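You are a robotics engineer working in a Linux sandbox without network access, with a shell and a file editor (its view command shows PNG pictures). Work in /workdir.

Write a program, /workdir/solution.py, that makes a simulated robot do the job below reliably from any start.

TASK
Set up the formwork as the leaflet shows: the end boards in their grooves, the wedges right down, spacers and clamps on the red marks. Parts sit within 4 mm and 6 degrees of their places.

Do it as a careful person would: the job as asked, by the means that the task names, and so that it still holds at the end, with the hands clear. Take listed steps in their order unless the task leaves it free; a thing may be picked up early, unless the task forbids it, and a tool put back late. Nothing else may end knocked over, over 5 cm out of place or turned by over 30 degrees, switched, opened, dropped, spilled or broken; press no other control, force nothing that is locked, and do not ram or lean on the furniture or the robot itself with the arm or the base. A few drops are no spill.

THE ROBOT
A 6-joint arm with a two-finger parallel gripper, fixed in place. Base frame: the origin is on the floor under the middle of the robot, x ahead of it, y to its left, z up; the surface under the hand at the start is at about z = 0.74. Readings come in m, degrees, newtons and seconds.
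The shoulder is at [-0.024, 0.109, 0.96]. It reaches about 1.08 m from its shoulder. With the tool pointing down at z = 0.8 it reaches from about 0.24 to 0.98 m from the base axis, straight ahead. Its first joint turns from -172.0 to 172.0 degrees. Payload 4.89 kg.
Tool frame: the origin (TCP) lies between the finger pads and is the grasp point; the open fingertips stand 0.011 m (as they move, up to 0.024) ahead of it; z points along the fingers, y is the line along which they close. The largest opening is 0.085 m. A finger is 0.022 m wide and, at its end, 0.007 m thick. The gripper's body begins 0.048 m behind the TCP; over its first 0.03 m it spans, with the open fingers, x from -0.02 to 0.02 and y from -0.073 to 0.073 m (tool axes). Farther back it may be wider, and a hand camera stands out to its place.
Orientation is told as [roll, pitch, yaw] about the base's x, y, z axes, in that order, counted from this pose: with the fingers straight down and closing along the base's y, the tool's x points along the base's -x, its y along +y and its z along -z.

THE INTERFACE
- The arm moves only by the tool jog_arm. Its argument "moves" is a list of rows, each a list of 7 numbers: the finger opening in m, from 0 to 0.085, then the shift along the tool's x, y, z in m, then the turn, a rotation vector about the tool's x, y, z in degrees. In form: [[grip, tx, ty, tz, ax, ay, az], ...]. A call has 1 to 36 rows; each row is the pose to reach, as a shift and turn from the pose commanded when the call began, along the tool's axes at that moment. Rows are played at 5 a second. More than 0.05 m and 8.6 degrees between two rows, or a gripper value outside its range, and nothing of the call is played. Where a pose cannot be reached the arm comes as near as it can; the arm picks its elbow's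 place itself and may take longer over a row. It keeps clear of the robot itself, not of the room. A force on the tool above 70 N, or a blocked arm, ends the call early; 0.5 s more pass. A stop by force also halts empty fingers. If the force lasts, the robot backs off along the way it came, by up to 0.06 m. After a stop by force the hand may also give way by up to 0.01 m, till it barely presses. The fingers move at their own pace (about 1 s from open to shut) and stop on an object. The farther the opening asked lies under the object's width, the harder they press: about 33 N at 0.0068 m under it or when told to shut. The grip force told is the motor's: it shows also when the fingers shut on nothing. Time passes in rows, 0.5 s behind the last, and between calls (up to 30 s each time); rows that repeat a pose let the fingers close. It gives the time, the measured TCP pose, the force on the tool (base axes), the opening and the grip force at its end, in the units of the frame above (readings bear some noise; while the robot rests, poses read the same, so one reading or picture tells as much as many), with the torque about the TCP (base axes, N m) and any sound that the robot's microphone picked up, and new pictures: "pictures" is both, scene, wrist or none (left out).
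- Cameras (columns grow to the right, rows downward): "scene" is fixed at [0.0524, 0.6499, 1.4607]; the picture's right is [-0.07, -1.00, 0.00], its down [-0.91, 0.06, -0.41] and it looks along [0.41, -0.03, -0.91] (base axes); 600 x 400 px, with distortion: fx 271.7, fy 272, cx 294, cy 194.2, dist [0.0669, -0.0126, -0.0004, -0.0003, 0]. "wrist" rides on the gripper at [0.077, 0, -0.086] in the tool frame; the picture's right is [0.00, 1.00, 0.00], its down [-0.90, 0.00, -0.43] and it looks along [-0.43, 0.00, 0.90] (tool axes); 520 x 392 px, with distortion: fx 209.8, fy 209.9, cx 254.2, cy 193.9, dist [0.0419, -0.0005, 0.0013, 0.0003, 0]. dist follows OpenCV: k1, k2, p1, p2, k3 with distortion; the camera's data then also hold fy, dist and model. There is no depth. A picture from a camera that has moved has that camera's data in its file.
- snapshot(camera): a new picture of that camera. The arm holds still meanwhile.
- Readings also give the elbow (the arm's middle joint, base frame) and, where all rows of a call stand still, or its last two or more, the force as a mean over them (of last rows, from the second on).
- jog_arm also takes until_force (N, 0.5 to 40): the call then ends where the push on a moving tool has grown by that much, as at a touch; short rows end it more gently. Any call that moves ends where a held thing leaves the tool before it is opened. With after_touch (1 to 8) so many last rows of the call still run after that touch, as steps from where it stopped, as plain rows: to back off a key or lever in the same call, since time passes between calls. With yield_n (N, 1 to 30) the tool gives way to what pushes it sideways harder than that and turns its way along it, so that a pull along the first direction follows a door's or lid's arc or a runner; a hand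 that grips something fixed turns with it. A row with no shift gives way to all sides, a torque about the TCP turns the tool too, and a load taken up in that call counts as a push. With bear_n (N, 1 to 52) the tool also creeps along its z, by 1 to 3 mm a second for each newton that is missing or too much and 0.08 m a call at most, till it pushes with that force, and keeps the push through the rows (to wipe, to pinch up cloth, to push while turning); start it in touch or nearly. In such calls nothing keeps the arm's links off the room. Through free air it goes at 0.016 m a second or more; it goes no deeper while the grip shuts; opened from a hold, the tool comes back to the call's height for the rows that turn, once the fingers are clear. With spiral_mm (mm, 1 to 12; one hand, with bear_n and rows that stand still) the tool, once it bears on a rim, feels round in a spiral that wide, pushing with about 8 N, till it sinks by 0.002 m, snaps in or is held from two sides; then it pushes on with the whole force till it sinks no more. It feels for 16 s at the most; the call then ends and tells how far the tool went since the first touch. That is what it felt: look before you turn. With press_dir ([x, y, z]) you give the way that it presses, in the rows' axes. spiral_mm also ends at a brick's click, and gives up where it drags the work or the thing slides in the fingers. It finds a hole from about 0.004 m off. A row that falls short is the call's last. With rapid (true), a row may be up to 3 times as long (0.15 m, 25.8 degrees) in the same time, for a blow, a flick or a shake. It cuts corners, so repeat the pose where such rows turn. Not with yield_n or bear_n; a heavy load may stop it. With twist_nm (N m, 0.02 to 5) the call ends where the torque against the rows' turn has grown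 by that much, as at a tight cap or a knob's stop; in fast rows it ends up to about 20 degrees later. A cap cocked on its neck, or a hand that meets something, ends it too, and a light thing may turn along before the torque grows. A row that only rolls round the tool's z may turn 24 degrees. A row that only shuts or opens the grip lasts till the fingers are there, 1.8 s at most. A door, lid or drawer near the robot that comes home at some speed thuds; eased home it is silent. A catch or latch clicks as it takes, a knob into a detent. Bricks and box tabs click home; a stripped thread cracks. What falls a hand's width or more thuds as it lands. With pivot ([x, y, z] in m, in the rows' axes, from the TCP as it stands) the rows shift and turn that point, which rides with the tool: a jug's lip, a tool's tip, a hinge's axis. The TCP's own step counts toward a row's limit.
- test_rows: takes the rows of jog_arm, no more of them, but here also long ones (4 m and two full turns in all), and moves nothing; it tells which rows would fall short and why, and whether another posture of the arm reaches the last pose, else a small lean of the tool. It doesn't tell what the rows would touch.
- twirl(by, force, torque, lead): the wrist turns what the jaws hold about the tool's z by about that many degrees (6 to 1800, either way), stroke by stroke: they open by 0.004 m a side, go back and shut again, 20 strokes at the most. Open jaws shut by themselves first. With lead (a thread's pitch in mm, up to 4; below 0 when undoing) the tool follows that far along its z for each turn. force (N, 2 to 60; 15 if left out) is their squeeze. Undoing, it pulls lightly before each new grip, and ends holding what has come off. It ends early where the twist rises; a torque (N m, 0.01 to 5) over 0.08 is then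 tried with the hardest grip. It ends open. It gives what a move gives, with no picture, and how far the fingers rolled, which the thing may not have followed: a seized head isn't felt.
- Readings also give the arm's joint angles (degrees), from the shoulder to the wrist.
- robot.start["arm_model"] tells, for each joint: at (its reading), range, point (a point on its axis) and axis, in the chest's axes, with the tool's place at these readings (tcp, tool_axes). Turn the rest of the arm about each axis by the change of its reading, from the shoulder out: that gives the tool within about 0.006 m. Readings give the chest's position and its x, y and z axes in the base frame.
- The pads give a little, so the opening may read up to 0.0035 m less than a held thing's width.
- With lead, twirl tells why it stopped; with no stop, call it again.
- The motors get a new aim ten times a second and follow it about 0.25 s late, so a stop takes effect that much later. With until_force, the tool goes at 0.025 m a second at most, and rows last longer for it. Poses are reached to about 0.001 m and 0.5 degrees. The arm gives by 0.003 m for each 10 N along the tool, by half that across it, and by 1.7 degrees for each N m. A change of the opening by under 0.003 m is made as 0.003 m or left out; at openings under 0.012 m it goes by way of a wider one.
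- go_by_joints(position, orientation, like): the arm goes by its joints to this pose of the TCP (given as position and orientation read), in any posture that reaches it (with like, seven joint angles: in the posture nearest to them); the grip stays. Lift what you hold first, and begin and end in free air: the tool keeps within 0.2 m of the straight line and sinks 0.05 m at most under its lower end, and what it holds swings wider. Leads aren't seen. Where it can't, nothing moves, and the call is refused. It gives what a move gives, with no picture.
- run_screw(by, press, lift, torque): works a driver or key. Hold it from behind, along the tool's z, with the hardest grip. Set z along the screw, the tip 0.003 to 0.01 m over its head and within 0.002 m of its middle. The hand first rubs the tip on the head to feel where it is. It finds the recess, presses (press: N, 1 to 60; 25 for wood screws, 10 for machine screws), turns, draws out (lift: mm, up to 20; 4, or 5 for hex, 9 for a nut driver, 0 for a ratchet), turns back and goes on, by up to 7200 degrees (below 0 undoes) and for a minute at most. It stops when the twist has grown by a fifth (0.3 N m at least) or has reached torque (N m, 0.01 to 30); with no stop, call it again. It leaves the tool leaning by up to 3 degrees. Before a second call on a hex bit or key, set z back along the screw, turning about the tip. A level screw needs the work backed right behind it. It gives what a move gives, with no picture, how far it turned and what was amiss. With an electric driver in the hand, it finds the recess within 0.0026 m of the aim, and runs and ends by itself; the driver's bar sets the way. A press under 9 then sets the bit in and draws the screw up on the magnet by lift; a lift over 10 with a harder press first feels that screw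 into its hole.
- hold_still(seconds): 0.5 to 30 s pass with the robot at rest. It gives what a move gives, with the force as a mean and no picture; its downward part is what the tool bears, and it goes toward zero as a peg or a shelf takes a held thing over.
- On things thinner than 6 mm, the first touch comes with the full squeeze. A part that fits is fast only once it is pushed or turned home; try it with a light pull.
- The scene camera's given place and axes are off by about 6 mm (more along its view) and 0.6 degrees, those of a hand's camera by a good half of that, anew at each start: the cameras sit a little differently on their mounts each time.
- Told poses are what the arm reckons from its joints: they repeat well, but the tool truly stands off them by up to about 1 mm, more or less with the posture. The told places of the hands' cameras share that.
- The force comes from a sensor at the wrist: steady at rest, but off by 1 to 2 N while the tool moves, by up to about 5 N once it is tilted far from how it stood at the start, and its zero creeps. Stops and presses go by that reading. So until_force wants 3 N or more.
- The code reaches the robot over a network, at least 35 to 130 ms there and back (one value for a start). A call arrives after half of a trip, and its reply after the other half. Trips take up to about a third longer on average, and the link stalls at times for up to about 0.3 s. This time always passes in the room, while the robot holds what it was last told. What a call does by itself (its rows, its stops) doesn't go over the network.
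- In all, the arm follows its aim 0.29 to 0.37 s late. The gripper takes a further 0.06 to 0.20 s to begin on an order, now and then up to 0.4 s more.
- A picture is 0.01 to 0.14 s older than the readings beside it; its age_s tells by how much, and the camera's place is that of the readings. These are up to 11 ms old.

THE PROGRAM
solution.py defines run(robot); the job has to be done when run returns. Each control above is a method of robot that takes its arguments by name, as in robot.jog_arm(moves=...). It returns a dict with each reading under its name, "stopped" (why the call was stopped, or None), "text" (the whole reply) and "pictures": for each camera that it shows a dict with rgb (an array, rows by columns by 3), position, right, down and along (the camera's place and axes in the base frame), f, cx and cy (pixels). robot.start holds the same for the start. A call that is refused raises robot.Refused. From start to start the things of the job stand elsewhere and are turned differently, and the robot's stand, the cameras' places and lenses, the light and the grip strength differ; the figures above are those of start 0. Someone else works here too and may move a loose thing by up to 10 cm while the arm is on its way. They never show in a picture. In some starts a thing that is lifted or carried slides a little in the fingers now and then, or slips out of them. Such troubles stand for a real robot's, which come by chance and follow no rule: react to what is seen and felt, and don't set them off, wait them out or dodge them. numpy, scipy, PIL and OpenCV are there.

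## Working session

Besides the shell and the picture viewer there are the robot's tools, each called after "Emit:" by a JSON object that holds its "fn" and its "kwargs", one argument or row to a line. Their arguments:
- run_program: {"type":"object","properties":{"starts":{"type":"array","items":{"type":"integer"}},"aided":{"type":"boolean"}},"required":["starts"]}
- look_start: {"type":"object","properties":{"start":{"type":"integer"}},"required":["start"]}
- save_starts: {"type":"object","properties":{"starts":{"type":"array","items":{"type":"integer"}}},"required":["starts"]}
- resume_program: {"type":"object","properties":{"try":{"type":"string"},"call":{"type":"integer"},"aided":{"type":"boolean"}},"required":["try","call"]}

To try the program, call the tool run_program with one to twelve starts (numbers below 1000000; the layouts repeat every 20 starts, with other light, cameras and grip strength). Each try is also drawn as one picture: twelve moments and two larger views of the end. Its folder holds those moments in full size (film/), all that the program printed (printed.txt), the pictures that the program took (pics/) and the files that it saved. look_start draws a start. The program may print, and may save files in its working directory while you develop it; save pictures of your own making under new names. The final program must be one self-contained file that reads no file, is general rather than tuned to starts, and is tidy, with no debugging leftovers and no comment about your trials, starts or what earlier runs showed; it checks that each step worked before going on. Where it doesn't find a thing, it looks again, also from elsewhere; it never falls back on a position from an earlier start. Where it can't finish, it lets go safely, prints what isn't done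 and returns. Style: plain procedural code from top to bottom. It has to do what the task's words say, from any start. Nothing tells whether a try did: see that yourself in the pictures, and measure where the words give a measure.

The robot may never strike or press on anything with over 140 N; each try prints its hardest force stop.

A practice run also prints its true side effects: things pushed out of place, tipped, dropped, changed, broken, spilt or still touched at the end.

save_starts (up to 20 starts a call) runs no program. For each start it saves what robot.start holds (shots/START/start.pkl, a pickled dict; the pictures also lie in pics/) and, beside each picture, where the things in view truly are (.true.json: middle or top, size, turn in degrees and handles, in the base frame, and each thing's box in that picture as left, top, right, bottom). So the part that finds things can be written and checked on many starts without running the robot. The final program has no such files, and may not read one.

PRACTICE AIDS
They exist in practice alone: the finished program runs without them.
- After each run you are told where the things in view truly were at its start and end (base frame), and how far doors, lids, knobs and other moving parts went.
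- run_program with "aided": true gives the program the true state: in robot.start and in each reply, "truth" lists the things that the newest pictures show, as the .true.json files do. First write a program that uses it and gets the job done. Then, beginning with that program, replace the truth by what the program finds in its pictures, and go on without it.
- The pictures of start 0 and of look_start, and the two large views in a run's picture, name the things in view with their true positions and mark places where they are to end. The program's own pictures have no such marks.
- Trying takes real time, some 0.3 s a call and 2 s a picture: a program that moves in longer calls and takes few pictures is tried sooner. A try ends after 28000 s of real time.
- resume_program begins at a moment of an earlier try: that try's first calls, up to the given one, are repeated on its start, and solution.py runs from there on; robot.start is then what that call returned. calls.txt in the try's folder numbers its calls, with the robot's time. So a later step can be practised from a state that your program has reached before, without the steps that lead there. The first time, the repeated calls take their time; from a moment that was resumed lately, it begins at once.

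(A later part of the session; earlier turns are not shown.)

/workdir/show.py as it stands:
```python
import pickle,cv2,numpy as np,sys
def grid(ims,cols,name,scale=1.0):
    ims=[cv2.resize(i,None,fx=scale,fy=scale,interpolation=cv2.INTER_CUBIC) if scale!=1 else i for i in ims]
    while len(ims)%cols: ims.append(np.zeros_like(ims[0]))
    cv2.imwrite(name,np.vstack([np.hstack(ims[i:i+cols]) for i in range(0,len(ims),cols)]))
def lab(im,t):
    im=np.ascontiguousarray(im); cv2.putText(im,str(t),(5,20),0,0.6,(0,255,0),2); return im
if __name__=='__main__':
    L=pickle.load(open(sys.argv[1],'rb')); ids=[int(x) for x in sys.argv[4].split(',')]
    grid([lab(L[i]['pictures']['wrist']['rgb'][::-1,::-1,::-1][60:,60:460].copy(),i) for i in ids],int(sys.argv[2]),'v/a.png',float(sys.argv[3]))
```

View /workdir/v/a.png

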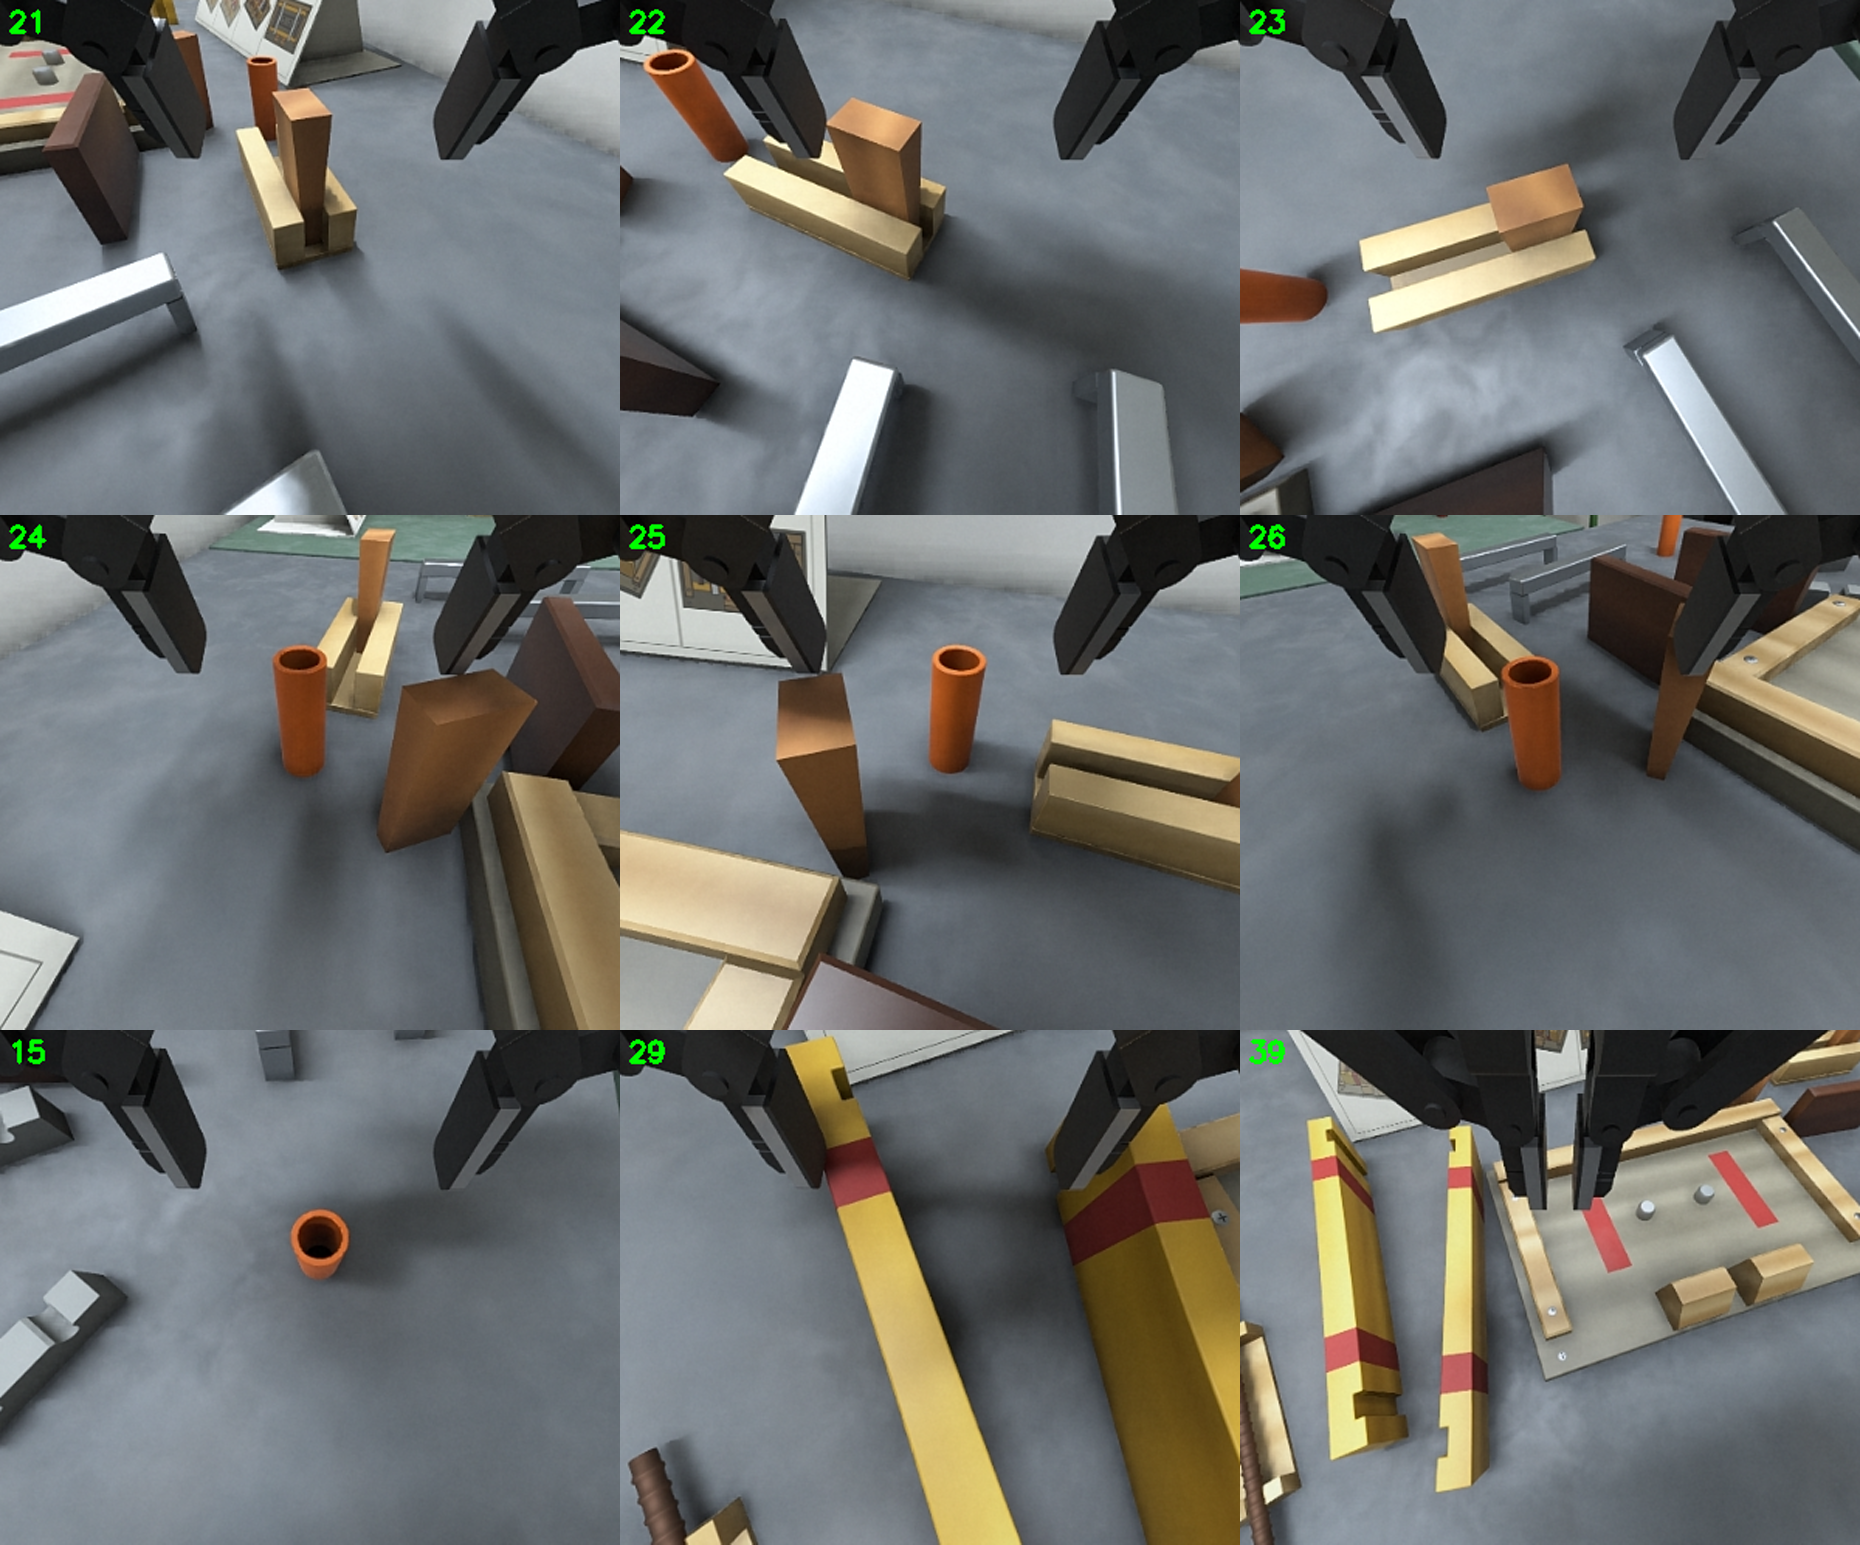

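```bash
cd /workdir; mkdir -p src; cat > meas.py <<'EOF'
import numpy as np, cv2, pickle
from scipy.spatial import ConvexHull
from scipy.spatial.transform import Rotation as Rot
from scipy.optimize import least_squares
from scipy import ndimage as ndi
from show import grid,lab
def mkview(p):
    A=np.array([p['right'],p['down'],p['along']]).T
    u,_,vt=np.linalg.svd(A); A=u@vt
    return dict(pos=np.array(p['position']),A=A,f=np.array([p['f'],p['fy']]),c=np.array([p['cx'],p['cy']]),dist=np.array(p['dist']),rgb=p['rgb'],img=cv2.GaussianBlur(p['rgb'].astype(np.float32),(0,0),0.6))
def pose(v,cal):
    return v['pos']+v['A']@cal[:3], v['A']@Rot.from_rotvec(cal[3:6]).as_matrix()
def proj(v,P,cal=np.zeros(6)):
    pos,A=pose(v,cal)
    q=(P-pos)@A; z=np.maximum(q[...,2],1e-3); x=q[...,0]/z; y=q[...,1]/z; r2=np.minimum(x*x+y*y,4)
    k1,k2,p1,p2,k3=v['dist']; rad=1+r2*(k1+r2*(k2+r2*k3))
    return np.stack([x*rad+2*p1*x*y+p2*(r2+2*x*x),y*rad+p1*(r2+2*y*y)+2*p2*x*y],-1)*v['f']+v['c']
def rect(v,o,yaw,z,xr,yr,res,cal=np.zeros(6)):
    xs=np.arange(xr[0],xr[1],res); ys=np.arange(yr[1],yr[0],-res)
    X,Y=np.meshgrid(xs,ys); c,s=np.cos(np.radians(yaw)),np.sin(np.radians(yaw))
    P=np.stack([o[0]+c*X-s*Y,o[1]+s*X+c*Y,np.full_like(X,z)],-1)
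    uv=proj(v,P,cal).astype(np.float32)
    return cv2.remap(v['rgb'],uv[...,0],uv[...,1],cv2.INTER_CUBIC)
EOF
python3 - <<'EOF'
from meas import *
L=pickle.load(open('runs/004_start1/log.pkl','rb'))
V=[mkview(r['pictures']['wrist']) for r in L]
# red marks centroids triangulation
def ray(v,uv):
    K=np.array([[v['f'][0],0,v['c'][0]],[0,v['f'][1],v['c'][1]],[0,0,1]])
    x=cv2.undistortPoints(np.array(uv,float).reshape(-1,1,2),K,v['dist']).reshape(-1,2)
    return np.c_[x,np.ones(len(x))]@v['A'].T
for z in (0.752,0.756,0.758,0.762):
  print(z)
  for i in (1,2,3,5,6):
    v=V[i]; im=rect(v,(0.62,-0.08),-90,z,(-.15,.15),(-.1,.1),0.001).astype(int)
    m=((im[...,0]-im[...,1]>70)&(abs(im[...,1]-im[...,2])<25)).astype(np.uint8)
    n,l,st,ce=cv2.connectedComponentsWithStats(m)
    print(i,[(ce[k].round(1).tolist(),st[k,2:5].tolist()) for k in range(1,n) if st[k,4]>800])
EOF
```

```text
0.752
1 [([72.2, 100.2], [26, 106, 2633]), ([248.3, 102.6], [26, 105, 2459])]
2 [([71.4, 94.8], [27, 108, 2802]), ([249.0, 95.2], [27, 107, 2841])]
3 [([72.0, 100.1], [25, 107, 2653]), ([248.0, 100.2], [24, 104, 2315])]
5 [([72.7, 99.6], [26, 105, 2617]), ([248.5, 97.9], [27, 106, 2502])]
6 [([72.6, 99.7], [24, 105, 2491]), ([248.9, 100.2], [26, 106, 2661])]
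0.756
1 [([73.3, 101.3], [26, 104, 2536]), ([246.8, 103.5], [25, 104, 2418])]
2 [([72.8, 97.7], [27, 105, 2717]), ([246.7, 98.2], [27, 105, 2661])]
3 [([72.8, 100.2], [25, 105, 2574]), ([245.8, 99.8], [23, 103, 2237])]
5 [([73.5, 99.3], [26, 104, 2523]), ([247.0, 96.8], [26, 104, 2466])]
6 [([74.3, 99.6], [24, 104, 2390]), ([248.0, 100.6], [25, 105, 2598])]
0.758
1 [([73.9, 101.2], [25, 104, 2522]), ([246.1, 103.6], [25, 103, 2380])]
2 [([73.5, 99.6], [26, 104, 2679]), ([245.8, 100.2], [26, 104, 2628])]
3 [([73.0, 100.4], [25, 104, 2583]), ([244.7, 100.1], [23, 102, 2214])]
5 [([74.1, 98.5], [25, 103, 2524]), ([246.2, 96.7], [26, 104, 2423])]
6 [([75.1, 99.8], [24, 103, 2358]), ([247.5, 100.5], [24, 104, 2494])]
0.762
1 [([74.9, 101.9], [25, 102, 2451]), ([244.5, 104.5], [24, 101, 2304])]
2 [([75.0, 103.5], [25, 102, 2542]), ([243.9, 103.9], [26, 102, 2528])]
3 [([73.3, 100.1], [25, 103, 2484]), ([242.5, 100.2], [23, 100, 2140])]
5 [([74.8, 98.0], [25, 102, 2434]), ([244.5, 95.8], [25, 102, 2350])]
6 [([77.0, 100.1], [23, 102, 2314]), ([246.5, 100.5], [24, 102, 2445])]
```

```bash
cd /workdir; python3 - <<'EOF'
from meas import *
L=pickle.load(open('runs/004_start1/log.pkl','rb'))
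V=[mkview(r['pictures']['wrist']) for r in L]
ims=[]
for i,z in ((1,0.758),(1,0.776),(5,0.758),(5,0.795)):
    im=rect(V[i],(0.6195,-0.090),-90.5,z,(-.2,.2),(-.14,.14),0.00045)[...,::-1].copy()
    for k in range(-20,21,2):
        x=int(round((k*0.01+.2)/0.00045)); cv2.line(im,(x,0),(x,12),(0,255,0),1); cv2.putText(im,str(k),(x-8,26),0,0.4,(0,255,0),1)
    for k in range(-14,15,2):
        y=int(round((.14-k*0.01)/0.00045)); cv2.line(im,(0,y),(12,y),(0,255,0),1); cv2.putText(im,str(k),(14,y+4),0,0.4,(0,255,0),1)
    ims.append(im)
grid(ims,2,'v/a.png')
EOF
```

```text
(no output)
```

View /workdir/v/a.png

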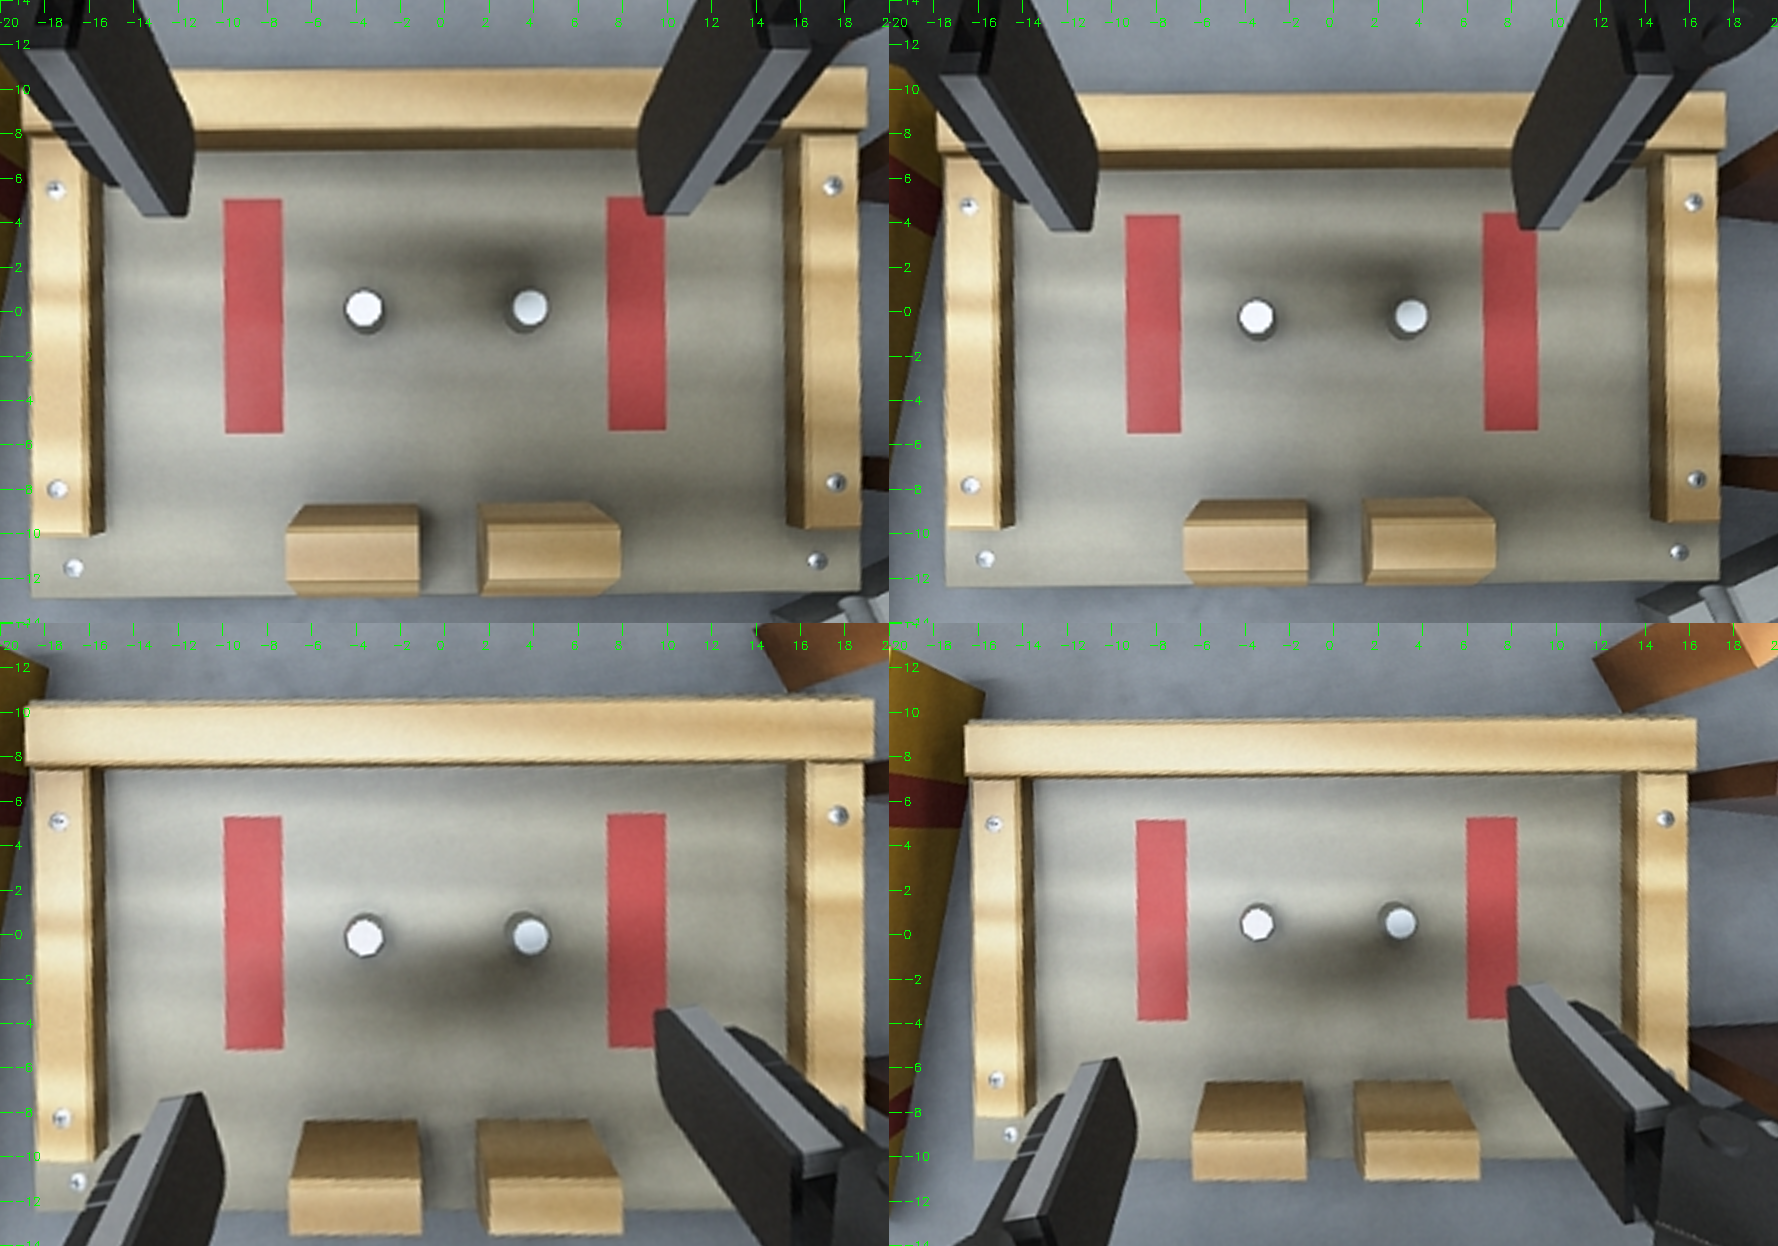

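```bash
cd /workdir; cat >> meas.py <<'EOF'
def prism(poly,axis,a,b):
    poly=np.array(poly,float)
    return np.insert(poly,axis,a,1),np.insert(poly,axis,b,1)
def box(x0,x1,y0,y1,z0,z1): return prism([(x0,y0),(x1,y0),(x1,y1),(x0,y1)],2,z0,z1)
def segs(AB,rims=(1,1),sides=True):
    A,B=AB; out=[]
    if rims[0]: out+=list(zip(A,np.roll(A,-1,0)))
    if rims[1]: out+=list(zip(B,np.roll(B,-1,0)))
    if sides: out+=list(zip(A,B))
    return out
def ring(x,y,z,r,n=16):
    t=np.arange(n)*2*np.pi/n; return np.c_[x+r*np.cos(t),y+r*np.sin(t),np.full(n,z)]
def loop(A): return list(zip(A,np.roll(A,-1,0)))
def planes(AB):
    return np.unique(ConvexHull(np.vstack(AB)).equations.round(7),axis=0)
def hidden(cam,P,eqs,tol=0.25):
    h=np.zeros(len(P),bool)
    for e in eqs:
        a=e[:,:3]@cam+e[:,3]+tol; b=P@e[:,:3].T+e[:,3]+tol
        with np.errstate(all='ignore'): t=a/(a-b)
        lo=np.where((a>0)&(b<=0),t,0).max(1); hi=np.where((a<=0)&(b>0),t,1).min(1)
        h|=~((a>0)&(b>0)).any(1)&(lo<hi)
    return h
def search(v,uv,n,R):
    s=np.arange(-R-1,R+1.01,0.5); t=np.stack([-n[:,1],n[:,0]],1)
    pr=0
    for o in (-1,0,1):
        q=(uv[:,None]+o*t[:,None]+s[None,:,None]*n[:,None]).astype(np.float32)
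        pr=pr+cv2.remap(v['img'],q[...,0],q[...,1],cv2.INTER_CUBIC)/3
    g=np.linalg.norm(pr[:,2:]-pr[:,:-2],axis=2); s=s[1:-1]
    pk=(g[:,1:-1]>g[:,:-2])&(g[:,1:-1]>=g[:,2:])&(g[:,1:-1]>6)
    sc=np.where(pk,np.sqrt(g[:,1:-1])*np.exp(-(s[1:-1]/R)**2*1.5),0); k=sc.argmax(1)+1; i=np.arange(len(uv))
    a,b,c=g[i,k-1],g[i,k],g[i,k+1]
    return s[k]+0.25*(a-c)/np.minimum(a-2*b+c,-1e-6),sc.max(1)>0,b
def gmask(V):
    st=np.array([v['rgb'].max(2) for v in V]); m=(np.percentile(st,25,axis=0)<60)|(st.std(0)<22)
    m=cv2.morphologyEx(m.astype(np.uint8),cv2.MORPH_OPEN,np.ones((5,5))); m=cv2.morphologyEx(m,cv2.MORPH_CLOSE,np.ones((15,15)))
    return cv2.dilate(m,np.ones((11,11)))>0
def Tof(x,y,yaw,z=740):
    return Rot.from_euler('z',yaw,degrees=True).as_matrix(),np.array([x,y,z])
def fit(V,mask,build,P,free,cal,fitcal,Rs=(5,4,3,2,1.5,1.5),step=4,draw=None,scale=2,crop=None,verbose=True):
    """build(P)-> segments (mm, world), solids(list of AB, world)"""
    P=dict(P); cal=cal.copy()
    for R in Rs:
        S,sol=build(P); S=np.array(S); eq=[planes(s) for s in sol]
        ln=np.linalg.norm(S[:,1]-S[:,0],axis=1); idx=[];fr=[]
        for i,l in enumerate(ln):
            n=max(1,int(l/step)); idx+=[i]*n; fr+=list((np.arange(n)+.5)/n)
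        idx=np.array(idx);fr=np.array(fr)[:,None]
        def pts(S): return S[idx,0]*(1-fr)+S[idx,1]*fr
        X=pts(S); D=(S[:,1]-S[:,0])[idx]/ln[idx,None]; obs=[]
        for v in V:
            pos,A=pose(v,cal); uv=proj(v,X/1000,cal); t=proj(v,(X+D)/1000,cal)-uv; tl=np.linalg.norm(t,axis=1); t/=tl[:,None]+1e-9
            ok=(uv[:,0]>6)&(uv[:,0]<513)&(uv[:,1]>6)&(uv[:,1]<385)&((X/1000-pos)@A[:,2]>0.03)&(tl>0.25)
            ok[ok]&=~mask[uv[ok,1].astype(int),uv[ok,0].astype(int)]
            ok[ok]&=~hidden(pos*1000,X[ok],eq)
            k=np.where(ok)[0]
            if len(k)==0: obs.append(None); continue
            n=np.stack([-t[k,1],t[k,0]],1); d,f,g=search(v,uv[k],n,R)
            obs.append((k[f],n[f],(uv[k]+n*d[:,None])[f],np.minimum(g[f]/25,1)**.5,uv[k]))
        def res(x):
            Q=dict(P); Q.update(zip(free,x)); c=x[len(free):]/1000 if fitcal else cal
            X=pts(np.array(build(Q)[0]))
            return np.concatenate([((proj(v,X[o[0]]/1000,c)-o[2])*o[1]).sum(1)*o[3] for v,o in zip(V,obs) if o is not None]+[0.05*(x[:len(free)]-x0[:len(free)])])
        x0=np.array([P[k] for k in free]+(list(cal*1000) if fitcal else []),float)
        r=least_squares(res,x0,loss='cauchy',f_scale=max(0.3,R/5),diff_step=None,max_nfev=12)
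        P.update(zip(free,r.x))
        if fitcal: cal=r.x[len(free):]/1000
    if verbose: print('n',len(r.fun),'med',np.median(abs(r.fun)).round(3),{k:round(float(P[k]),2) for k in free},(cal*1000).round(2))
    if draw:
        ims=[]
        for j in draw:
            v,o=V[j],obs[j]; im=cv2.resize(v['rgb'][...,::-1],None,fx=scale,fy=scale,interpolation=cv2.INTER_CUBIC)
            if o is not None:
                for q in o[4]: cv2.circle(im,tuple(((q+.5)*scale*16-8).astype(int)),14,(0,255,0),-1,cv2.LINE_AA,4)
                if crop:
                    c=((o[4].min(0)+o[4].max(0))/2*scale).astype(int); im=cv2.getRectSubPix(im,crop,tuple(map(float,c)))
            elif crop: im=im[:crop[1],:crop[0]]
            ims.append(im[::-1,::-1].copy())
        grid(ims,2 if len(ims)<5 else 3,'v/a.png')
    return P,cal
def place(S,sol,x,y,yaw,z=740):
    R,t=Tof(x,y,yaw,z); return list(np.array(S)@R.T+t),[(a@R.T+t,b@R.T+t) for a,b in sol]
EOF
cat > m_plate.py <<'EOF'
from meas import *
L=pickle.load(open('runs/004_start1/log.pkl','rb'))
V=[mkview(r['pictures']['wrist']) for r in L]
mask=gmask(V[:33])
def plate(P):
    g=type('P',(),P); S=[];sol=[]
    b=box(-g.pu,g.pu,g.pv0,g.pv1,0,g.h); sol.append(b); S+=segs(b)
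    b=box(-g.bu,g.bu,g.bv0,g.bv1,g.h,g.bh); sol.append(b); S+=segs(b)
    for s in (-1,1):
        b=box(s*g.su0,s*g.su1,g.sv0,g.bv0,g.h,g.sh); sol.append(b); S+=segs(b)
        S+=loop(box(s*g.mu0,s*g.mu1,-g.mv,g.mv,g.h,g.h)[0])
        b=prism([(g.k0,g.h),(g.k1,g.kz1),(g.k2,g.kh),(g.k3,g.kh),(g.k4,g.kz4),(g.k5,g.h)],0,s*g.ku0,s*g.ku1); sol.append(b); S+=segs(b)
        b=(ring(s*g.nu,0,g.h,g.nr0),ring(s*g.nu,0,g.nh,g.nr1)); sol.append(b); S+=segs(b,sides=False)
    return place(S,sol,g.x,g.y,g.yaw)
P=dict(x=619.5,y=-90.,yaw=-90.3,pu=187,pv0=-125,pv1=108,h=18,bu=177,bv0=74,bv1=99,bh=38,su0=152.5,su1=175,sv0=-97,sh=34,mu0=73.5,mu1=98.5,mv=52,k0=-84,k1=-89,kz1=52,k2=-92,kh=58,k3=-110,k4=-115,kz4=50,k5=-122,ku0=15,ku1=65,nu=36,nr0=9,nr1=7,nh=34)
if __name__=='__main__':
    W=V[1:11]
    P,cal=fit(W,mask,plate,P,['x','y','yaw'],np.zeros(6),True,Rs=(5,4))
    P,cal=fit(W,mask,plate,P,list(P),cal,True,Rs=(4,3,2,1.5),draw=[1,4,7,8],scale=1.8)
    pickle.dump((P,cal),open('plate.pkl','wb'))
EOF
time python3 m_plate.py
```

```text
n 8457 med 0.619 {'x': 619.53, 'y': -90.16, 'yaw': -89.81} [ 1.41 -1.56  0.11 -8.05 -5.62 -6.09]
n 8215 med 0.146 {'x': 619.48, 'y': -89.94, 'yaw': -89.93, 'pu': 183.9, 'pv0': -124.39, 'pv1': 103.63, 'h': 21.35, 'bu': 175.03, 'bv0': 73.27, 'bv1': 97.79, 'bh': 39.86, 'su0': 150.87, 'su1': 175.03, 'sv0': -95.03, 'sh': 34.31, 'mu0': 72.07, 'mu1': 97.9, 'mv': 51.99, 'k0': -83.61, 'k1': -88.03, 'kz1': 59.19, 'k2': -90.36, 'kh': 61.28, 'k3': -108.11, 'k4': -117.14, 'kz4': 42.98, 'k5': -122.25, 'ku0': 12.94, 'ku1': 63.01, 'nu': 34.98, 'nr0': 9.17, 'nr1': 7.13, 'nh': 35.18} [ 1.4   0.28  0.34 -5.45 -5.74 -3.88]
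real	0m5.511s
user	0m9.509s
sys	0m0.207s
```

View /workdir/v/a.png

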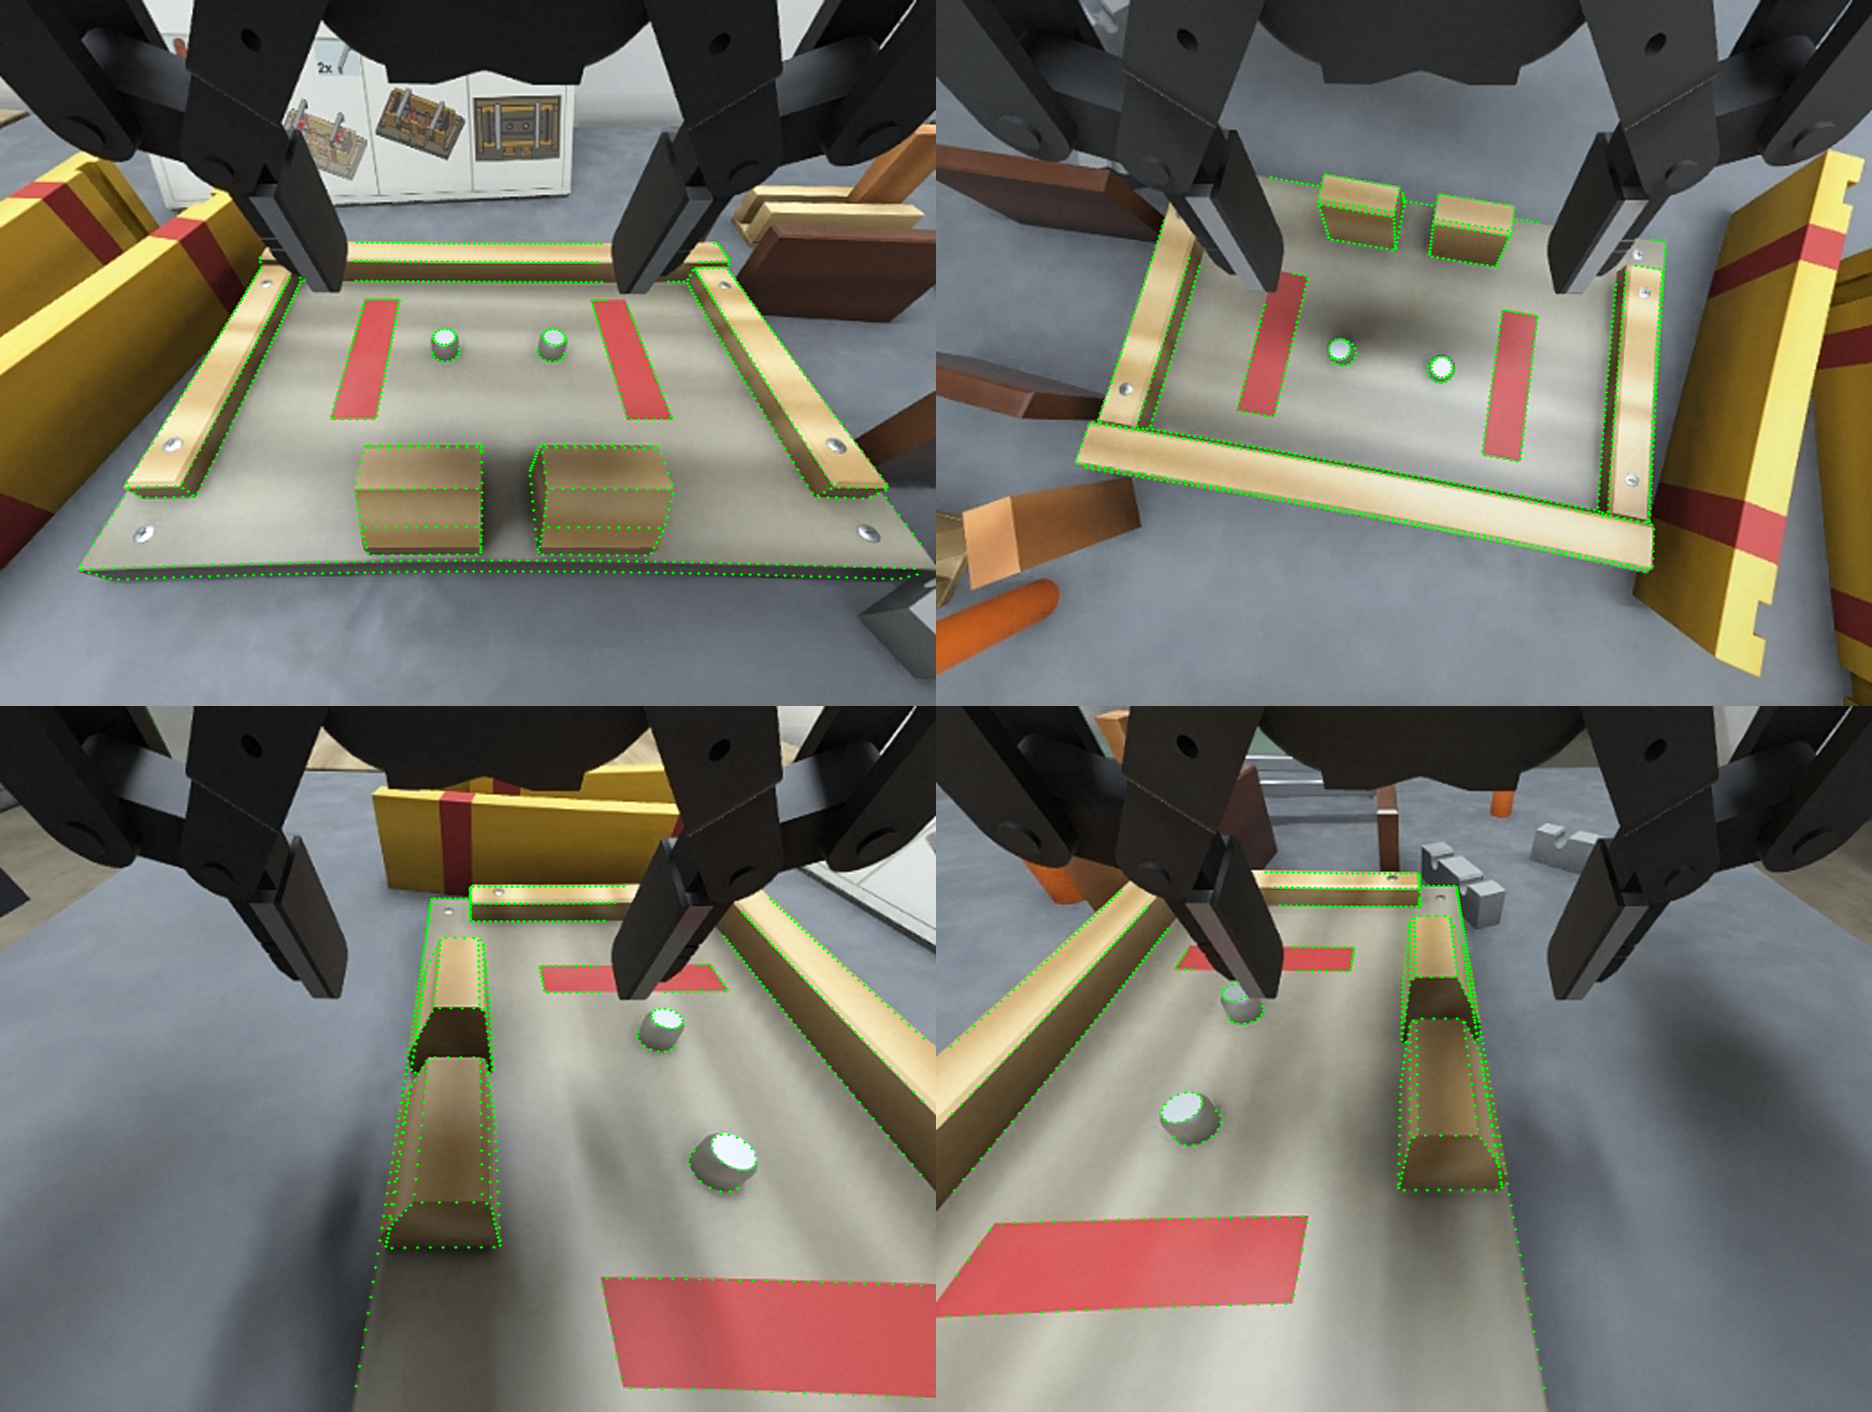

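```bash
cd /workdir; cat > m_parts.py <<'EOF'
from meas import *
import sys
L=pickle.load(open('runs/004_start1/log.pkl','rb'))
V=[mkview(r['pictures']['wrist']) for r in L]
mask=gmask(V[:33])
_,cal=pickle.load(open('plate.pkl','rb'))
def G(P): return type('P',(),P)
def wedge(P):
    g=G(P); b=prism([(g.b0,0),(g.b1,0),(g.t,g.h),(-g.t,g.h)],0,-g.w,g.w); return place(segs(b),[b],g.x,g.y,g.yaw,g.z)
def wedge_stand(P):
    g=G(P); S,sol=wedge(P); S2=[];s2=[]
    for b in (box(-g.l,g.l,-g.o,g.o,0,g.f),box(-g.l,g.l,-g.o2,-g.i,g.f,g.H),box(-g.l,g.l,g.i2,g.o3,g.f,g.H)): S2+=segs(b); s2.append(b)
    S2,s2=place(S2,s2,g.X,g.Y,g.YAW); return S+S2,sol+s2
def side(P):
    g=G(P); pr=[(-g.l,-g.t),(g.l,-g.t),(g.l,g.t),(g.g1,g.t),(g.g1,g.gd),(g.g0,g.gd),(g.g0,g.t),(-g.g0,g.t),(-g.g0,g.gd),(-g.g1,g.gd),(-g.g1,g.t),(-g.l,g.t)]
    S=segs(prism(pr,2,0,g.h))
    for u in (g.r0,g.r1,-g.r0,-g.r1): S+=loop(box(-g.t,g.t,0,g.h,0,0)[0][:,[2,0,1]]+[u,0,0])
    sol=[box(-g.l,g.l,-g.t,g.gd,0,g.h),box(-g.g0,g.g0,-g.t,g.t,0,g.h),box(g.g1,g.l,-g.t,g.t,0,g.h),box(-g.l,-g.g1,-g.t,g.t,0,g.h)]
    a=place(S,sol,g.x,g.y,g.yaw); b=place(S,sol,g.X,g.Y,g.YAW); return a[0]+b[0],a[1]+b[1]
def spacer(P):
    g=G(P); half=[(g.l,0),(g.l,g.h),(g.c+g.a,g.h),(g.c+g.r,g.z1)]+[(g.c+g.r*np.cos(t),g.z0+g.r-g.r*np.sin(t)) for t in np.radians([0,30,60,90,120,150,180])]+[(g.c-g.r,g.z1),(g.c-g.a,g.h)]
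    pr=half+[(-a,b) for a,b in half[::-1]]; b=prism(pr,1,-g.w,g.w); S=segs(b,sides=False)+[(b[0][i],b[1][i]) for i in range(len(pr)) if pr[i][1] in (0,g.h)]
    sol=[box(-g.l,g.l,-g.w,g.w,0,g.z0),box(-g.c+g.a,g.c-g.a,-g.w,g.w,0,g.h),box(g.c+g.a,g.l,-g.w,g.w,0,g.h),box(-g.l,-g.c-g.a,-g.w,g.w,0,g.h)]
    return place(S,sol,g.x,g.y,g.yaw)
def clamp(P):
    g=G(P); b=box(-g.w,g.w,-g.l,g.l,g.z0,g.h); S=segs(b); sol=[b]
    for s in (-1,1):
        b=prism([(s*g.l2,g.z0),(s*g.l2,0),(s*g.i0,0),(s*g.i1,g.z1),(s*g.i2,g.z0)],0,-g.w2,g.w2); S+=segs(b); sol.append(b)
    return place(S,sol,g.x,g.y,g.yaw)
def pipe(P):
    g=G(P); b=(ring(0,0,0,g.r,24),ring(0,0,g.h,g.r,24)); return place(segs(b,sides=False)+loop(ring(0,0,g.h,g.ri,24)),[b],g.x,g.y,0)
w=sys.argv[1]
if w=='wedge':
    P=dict(x=747,y=-252,yaw=30,z=740,b0=-5,b1=5,t=10,w=17.5,h=85)
    fit([V[i] for i in (24,25,26,5,4,1)],mask,wedge,P,['x','y','yaw','b0','b1','t','w','h'],cal,False,step=2)
    P=dict(x=788,y=-431,yaw=-95,z=746,b0=-5,b1=5,t=10,w=17.5,h=85,X=791,Y=-397,YAW=-95,l=60,o=25,f=6,o2=25,o3=25,i=8,i2=8,H=36)
    fit([V[i] for i in (21,22,23,24,25,26)],mask,wedge_stand,P,[k for k in P if k not in 'zYAW' or k=='Y'],cal,False,step=2,draw=[0,1,2,3],scale=4,crop=(700,600))
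if w=='side':
    P=dict(x=599,y=136,yaw=169,X=641,Y=229,YAW=3,l=150,t=10.5,g0=117,g1=135,gd=4,h=70,r0=73,r1=97)
    for fl in ((0,0),(180,180),(0,180),(180,0)):
        Q=dict(P); Q['yaw']+=fl[0]; Q['YAW']+=fl[1]
        fit([V[i] for i in (5,6,7,27,28,29,33)],mask,side,Q,list(P),cal,False,step=3,draw=[0,3,5,6] if fl==(0,0) else None,scale=1.8)
if w=='spacer':
    P=dict(x=367,y=-351,yaw=-39,l=51,w=11,h=27,c=25,a=8,r=5.5,z1=22,z0=15)
    fit([V[i] for i in (11,12,13,14)],mask,spacer,P,list(P),cal,False,step=1.5,draw=[0,1,2,3],scale=5,crop=(900,500))
if w=='clamp':
    P=dict(x=663,y=-569,yaw=-86,w=10,l=81,z0=30,h=42,l2=81,i0=76,i1=74,z1=10,i2=74,w2=10)
    fit([V[i] for i in (17,18,19,20,21,22,23)],mask,clamp,P,list(P),cal,False,step=2,draw=[0,1,2,3],scale=4,crop=(900,700))
if w=='pipe':
    P=dict(x=811,y=-287,r=12.5,h=70,ri=10)
    fit([V[i] for i in (21,22,24,25,26)],mask,pipe,P,list(P),cal,False,step=2)
    P=dict(x=422,y=-509,r=12.5,h=70,ri=10)
    fit([V[i] for i in (15,16,12)],mask,pipe,P,list(P),cal,False,step=2)
EOF
for w in wedge side spacer clamp pipe; do python3 m_parts.py $w; cp v/a.png v/$w.png; done; python3 -c "
import cv2,numpy as np
ims=[cv2.imread(f'v/{w}.png') for w in ('wedge','clamp','spacer','side')]
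ims=[cv2.resize(i,(950,720),interpolation=cv2.INTER_AREA) for i in ims]
cv2.imwrite('v/a.png',np.vstack([np.hstack(ims[:2]),np.hstack(ims[2:])]))"
```

```text
n 636 med 0.129 {'x': 746.43, 'y': -251.72, 'yaw': 29.42, 'b0': -5.15, 'b1': 4.68, 't': 10.06, 'w': 17.56, 'h': 85.58} [ 1.4   0.28  0.34 -5.45 -5.74 -3.88]
n 3339 med 0.218 {'x': 787.91, 'y': -430.95, 'yaw': -94.7, 'b0': -5.15, 'b1': 4.97, 't': 10.03, 'w': 17.48, 'h': 85.58, 'X': 790.54, 'Y': -397.09, 'l': 59.87, 'o': 24.69, 'f': 5.28, 'o2': 24.99, 'o3': 24.82, 'i': 7.4, 'i2': 7.31, 'H': 36.03} [ 1.4   0.28  0.34 -5.45 -5.74 -3.88]
n 3709 med 0.158 {'x': 598.58, 'y': 135.95, 'yaw': 168.87, 'X': 640.3, 'Y': 228.65, 'YAW': 2.71, 'l': 149.63, 't': 10.35, 'g0': 113.63, 'g1': 132.69, 'gd': 10.31, 'h': 69.64, 'r0': 72.68, 'r1': 97.4} [ 1.4   0.28  0.34 -5.45 -5.74 -3.88]
n 4054 med 0.149 {'x': 598.57, 'y': 135.95, 'yaw': 348.88, 'X': 640.32, 'Y': 228.65, 'YAW': 182.71, 'l': 149.62, 't': 10.35, 'g0': 116.8, 'g1': 133.23, 'gd': 4.33, 'h': 69.64, 'r0': 72.68, 'r1': 97.4} [ 1.4   0.28  0.34 -5.45 -5.74 -3.88]
n 3893 med 0.157 {'x': 598.57, 'y': 135.94, 'yaw': 168.88, 'X': 640.33, 'Y': 228.65, 'YAW': 182.71, 'l': 149.62, 't': 10.35, 'g0': 116.8, 'g1': 133.29, 'gd': 4.26, 'h': 69.64, 'r0': 72.68, 'r1': 97.4} [ 1.4   0.28  0.34 -5.45 -5.74 -3.88]
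n 3713 med 0.149 {'x': 598.57, 'y': 135.95, 'yaw': 348.88, 'X': 640.3, 'Y': 228.65, 'YAW': 2.71, 'l': 149.62, 't': 10.35, 'g0': 116.8, 'g1': 133.23, 'gd': 4.37, 'h': 69.64, 'r0': 72.69, 'r1': 97.4} [ 1.4   0.28  0.34 -5.45 -5.74 -3.88]
n 1204 med 0.133 {'x': 365.97, 'y': -351.55, 'yaw': -39.34, 'l': 50.85, 'w': 10.9, 'h': 27.09, 'c': 25.08, 'a': 7.48, 'r': 5.35, 'z1': 24.12, 'z0': 16.88} [ 1.4   0.28  0.34 -5.45 -5.74 -3.88]
n 1771 med 0.263 {'x': 662.24, 'y': -568.62, 'yaw': -85.9, 'w': 9.53, 'l': 80.44, 'z0': 29.28, 'h': 41.85, 'l2': 81.06, 'i0': 76.2, 'i1': 73.48, 'z1': 6.37, 'i2': 73.92, 'w2': 10.01} [ 1.4   0.28  0.34 -5.45 -5.74 -3.88]
n 280 med 0.236 {'x': 810.59, 'y': -287.25, 'r': 12.4, 'h': 70.21, 'ri': 9.36} [ 1.4   0.28  0.34 -5.45 -5.74 -3.88]
n 172 med 0.207 {'x': 421.69, 'y': -509.42, 'r': 12.49, 'h': 69.7, 'ri': 9.51} [ 1.4   0.28  0.34 -5.45 -5.74 -3.88]
```

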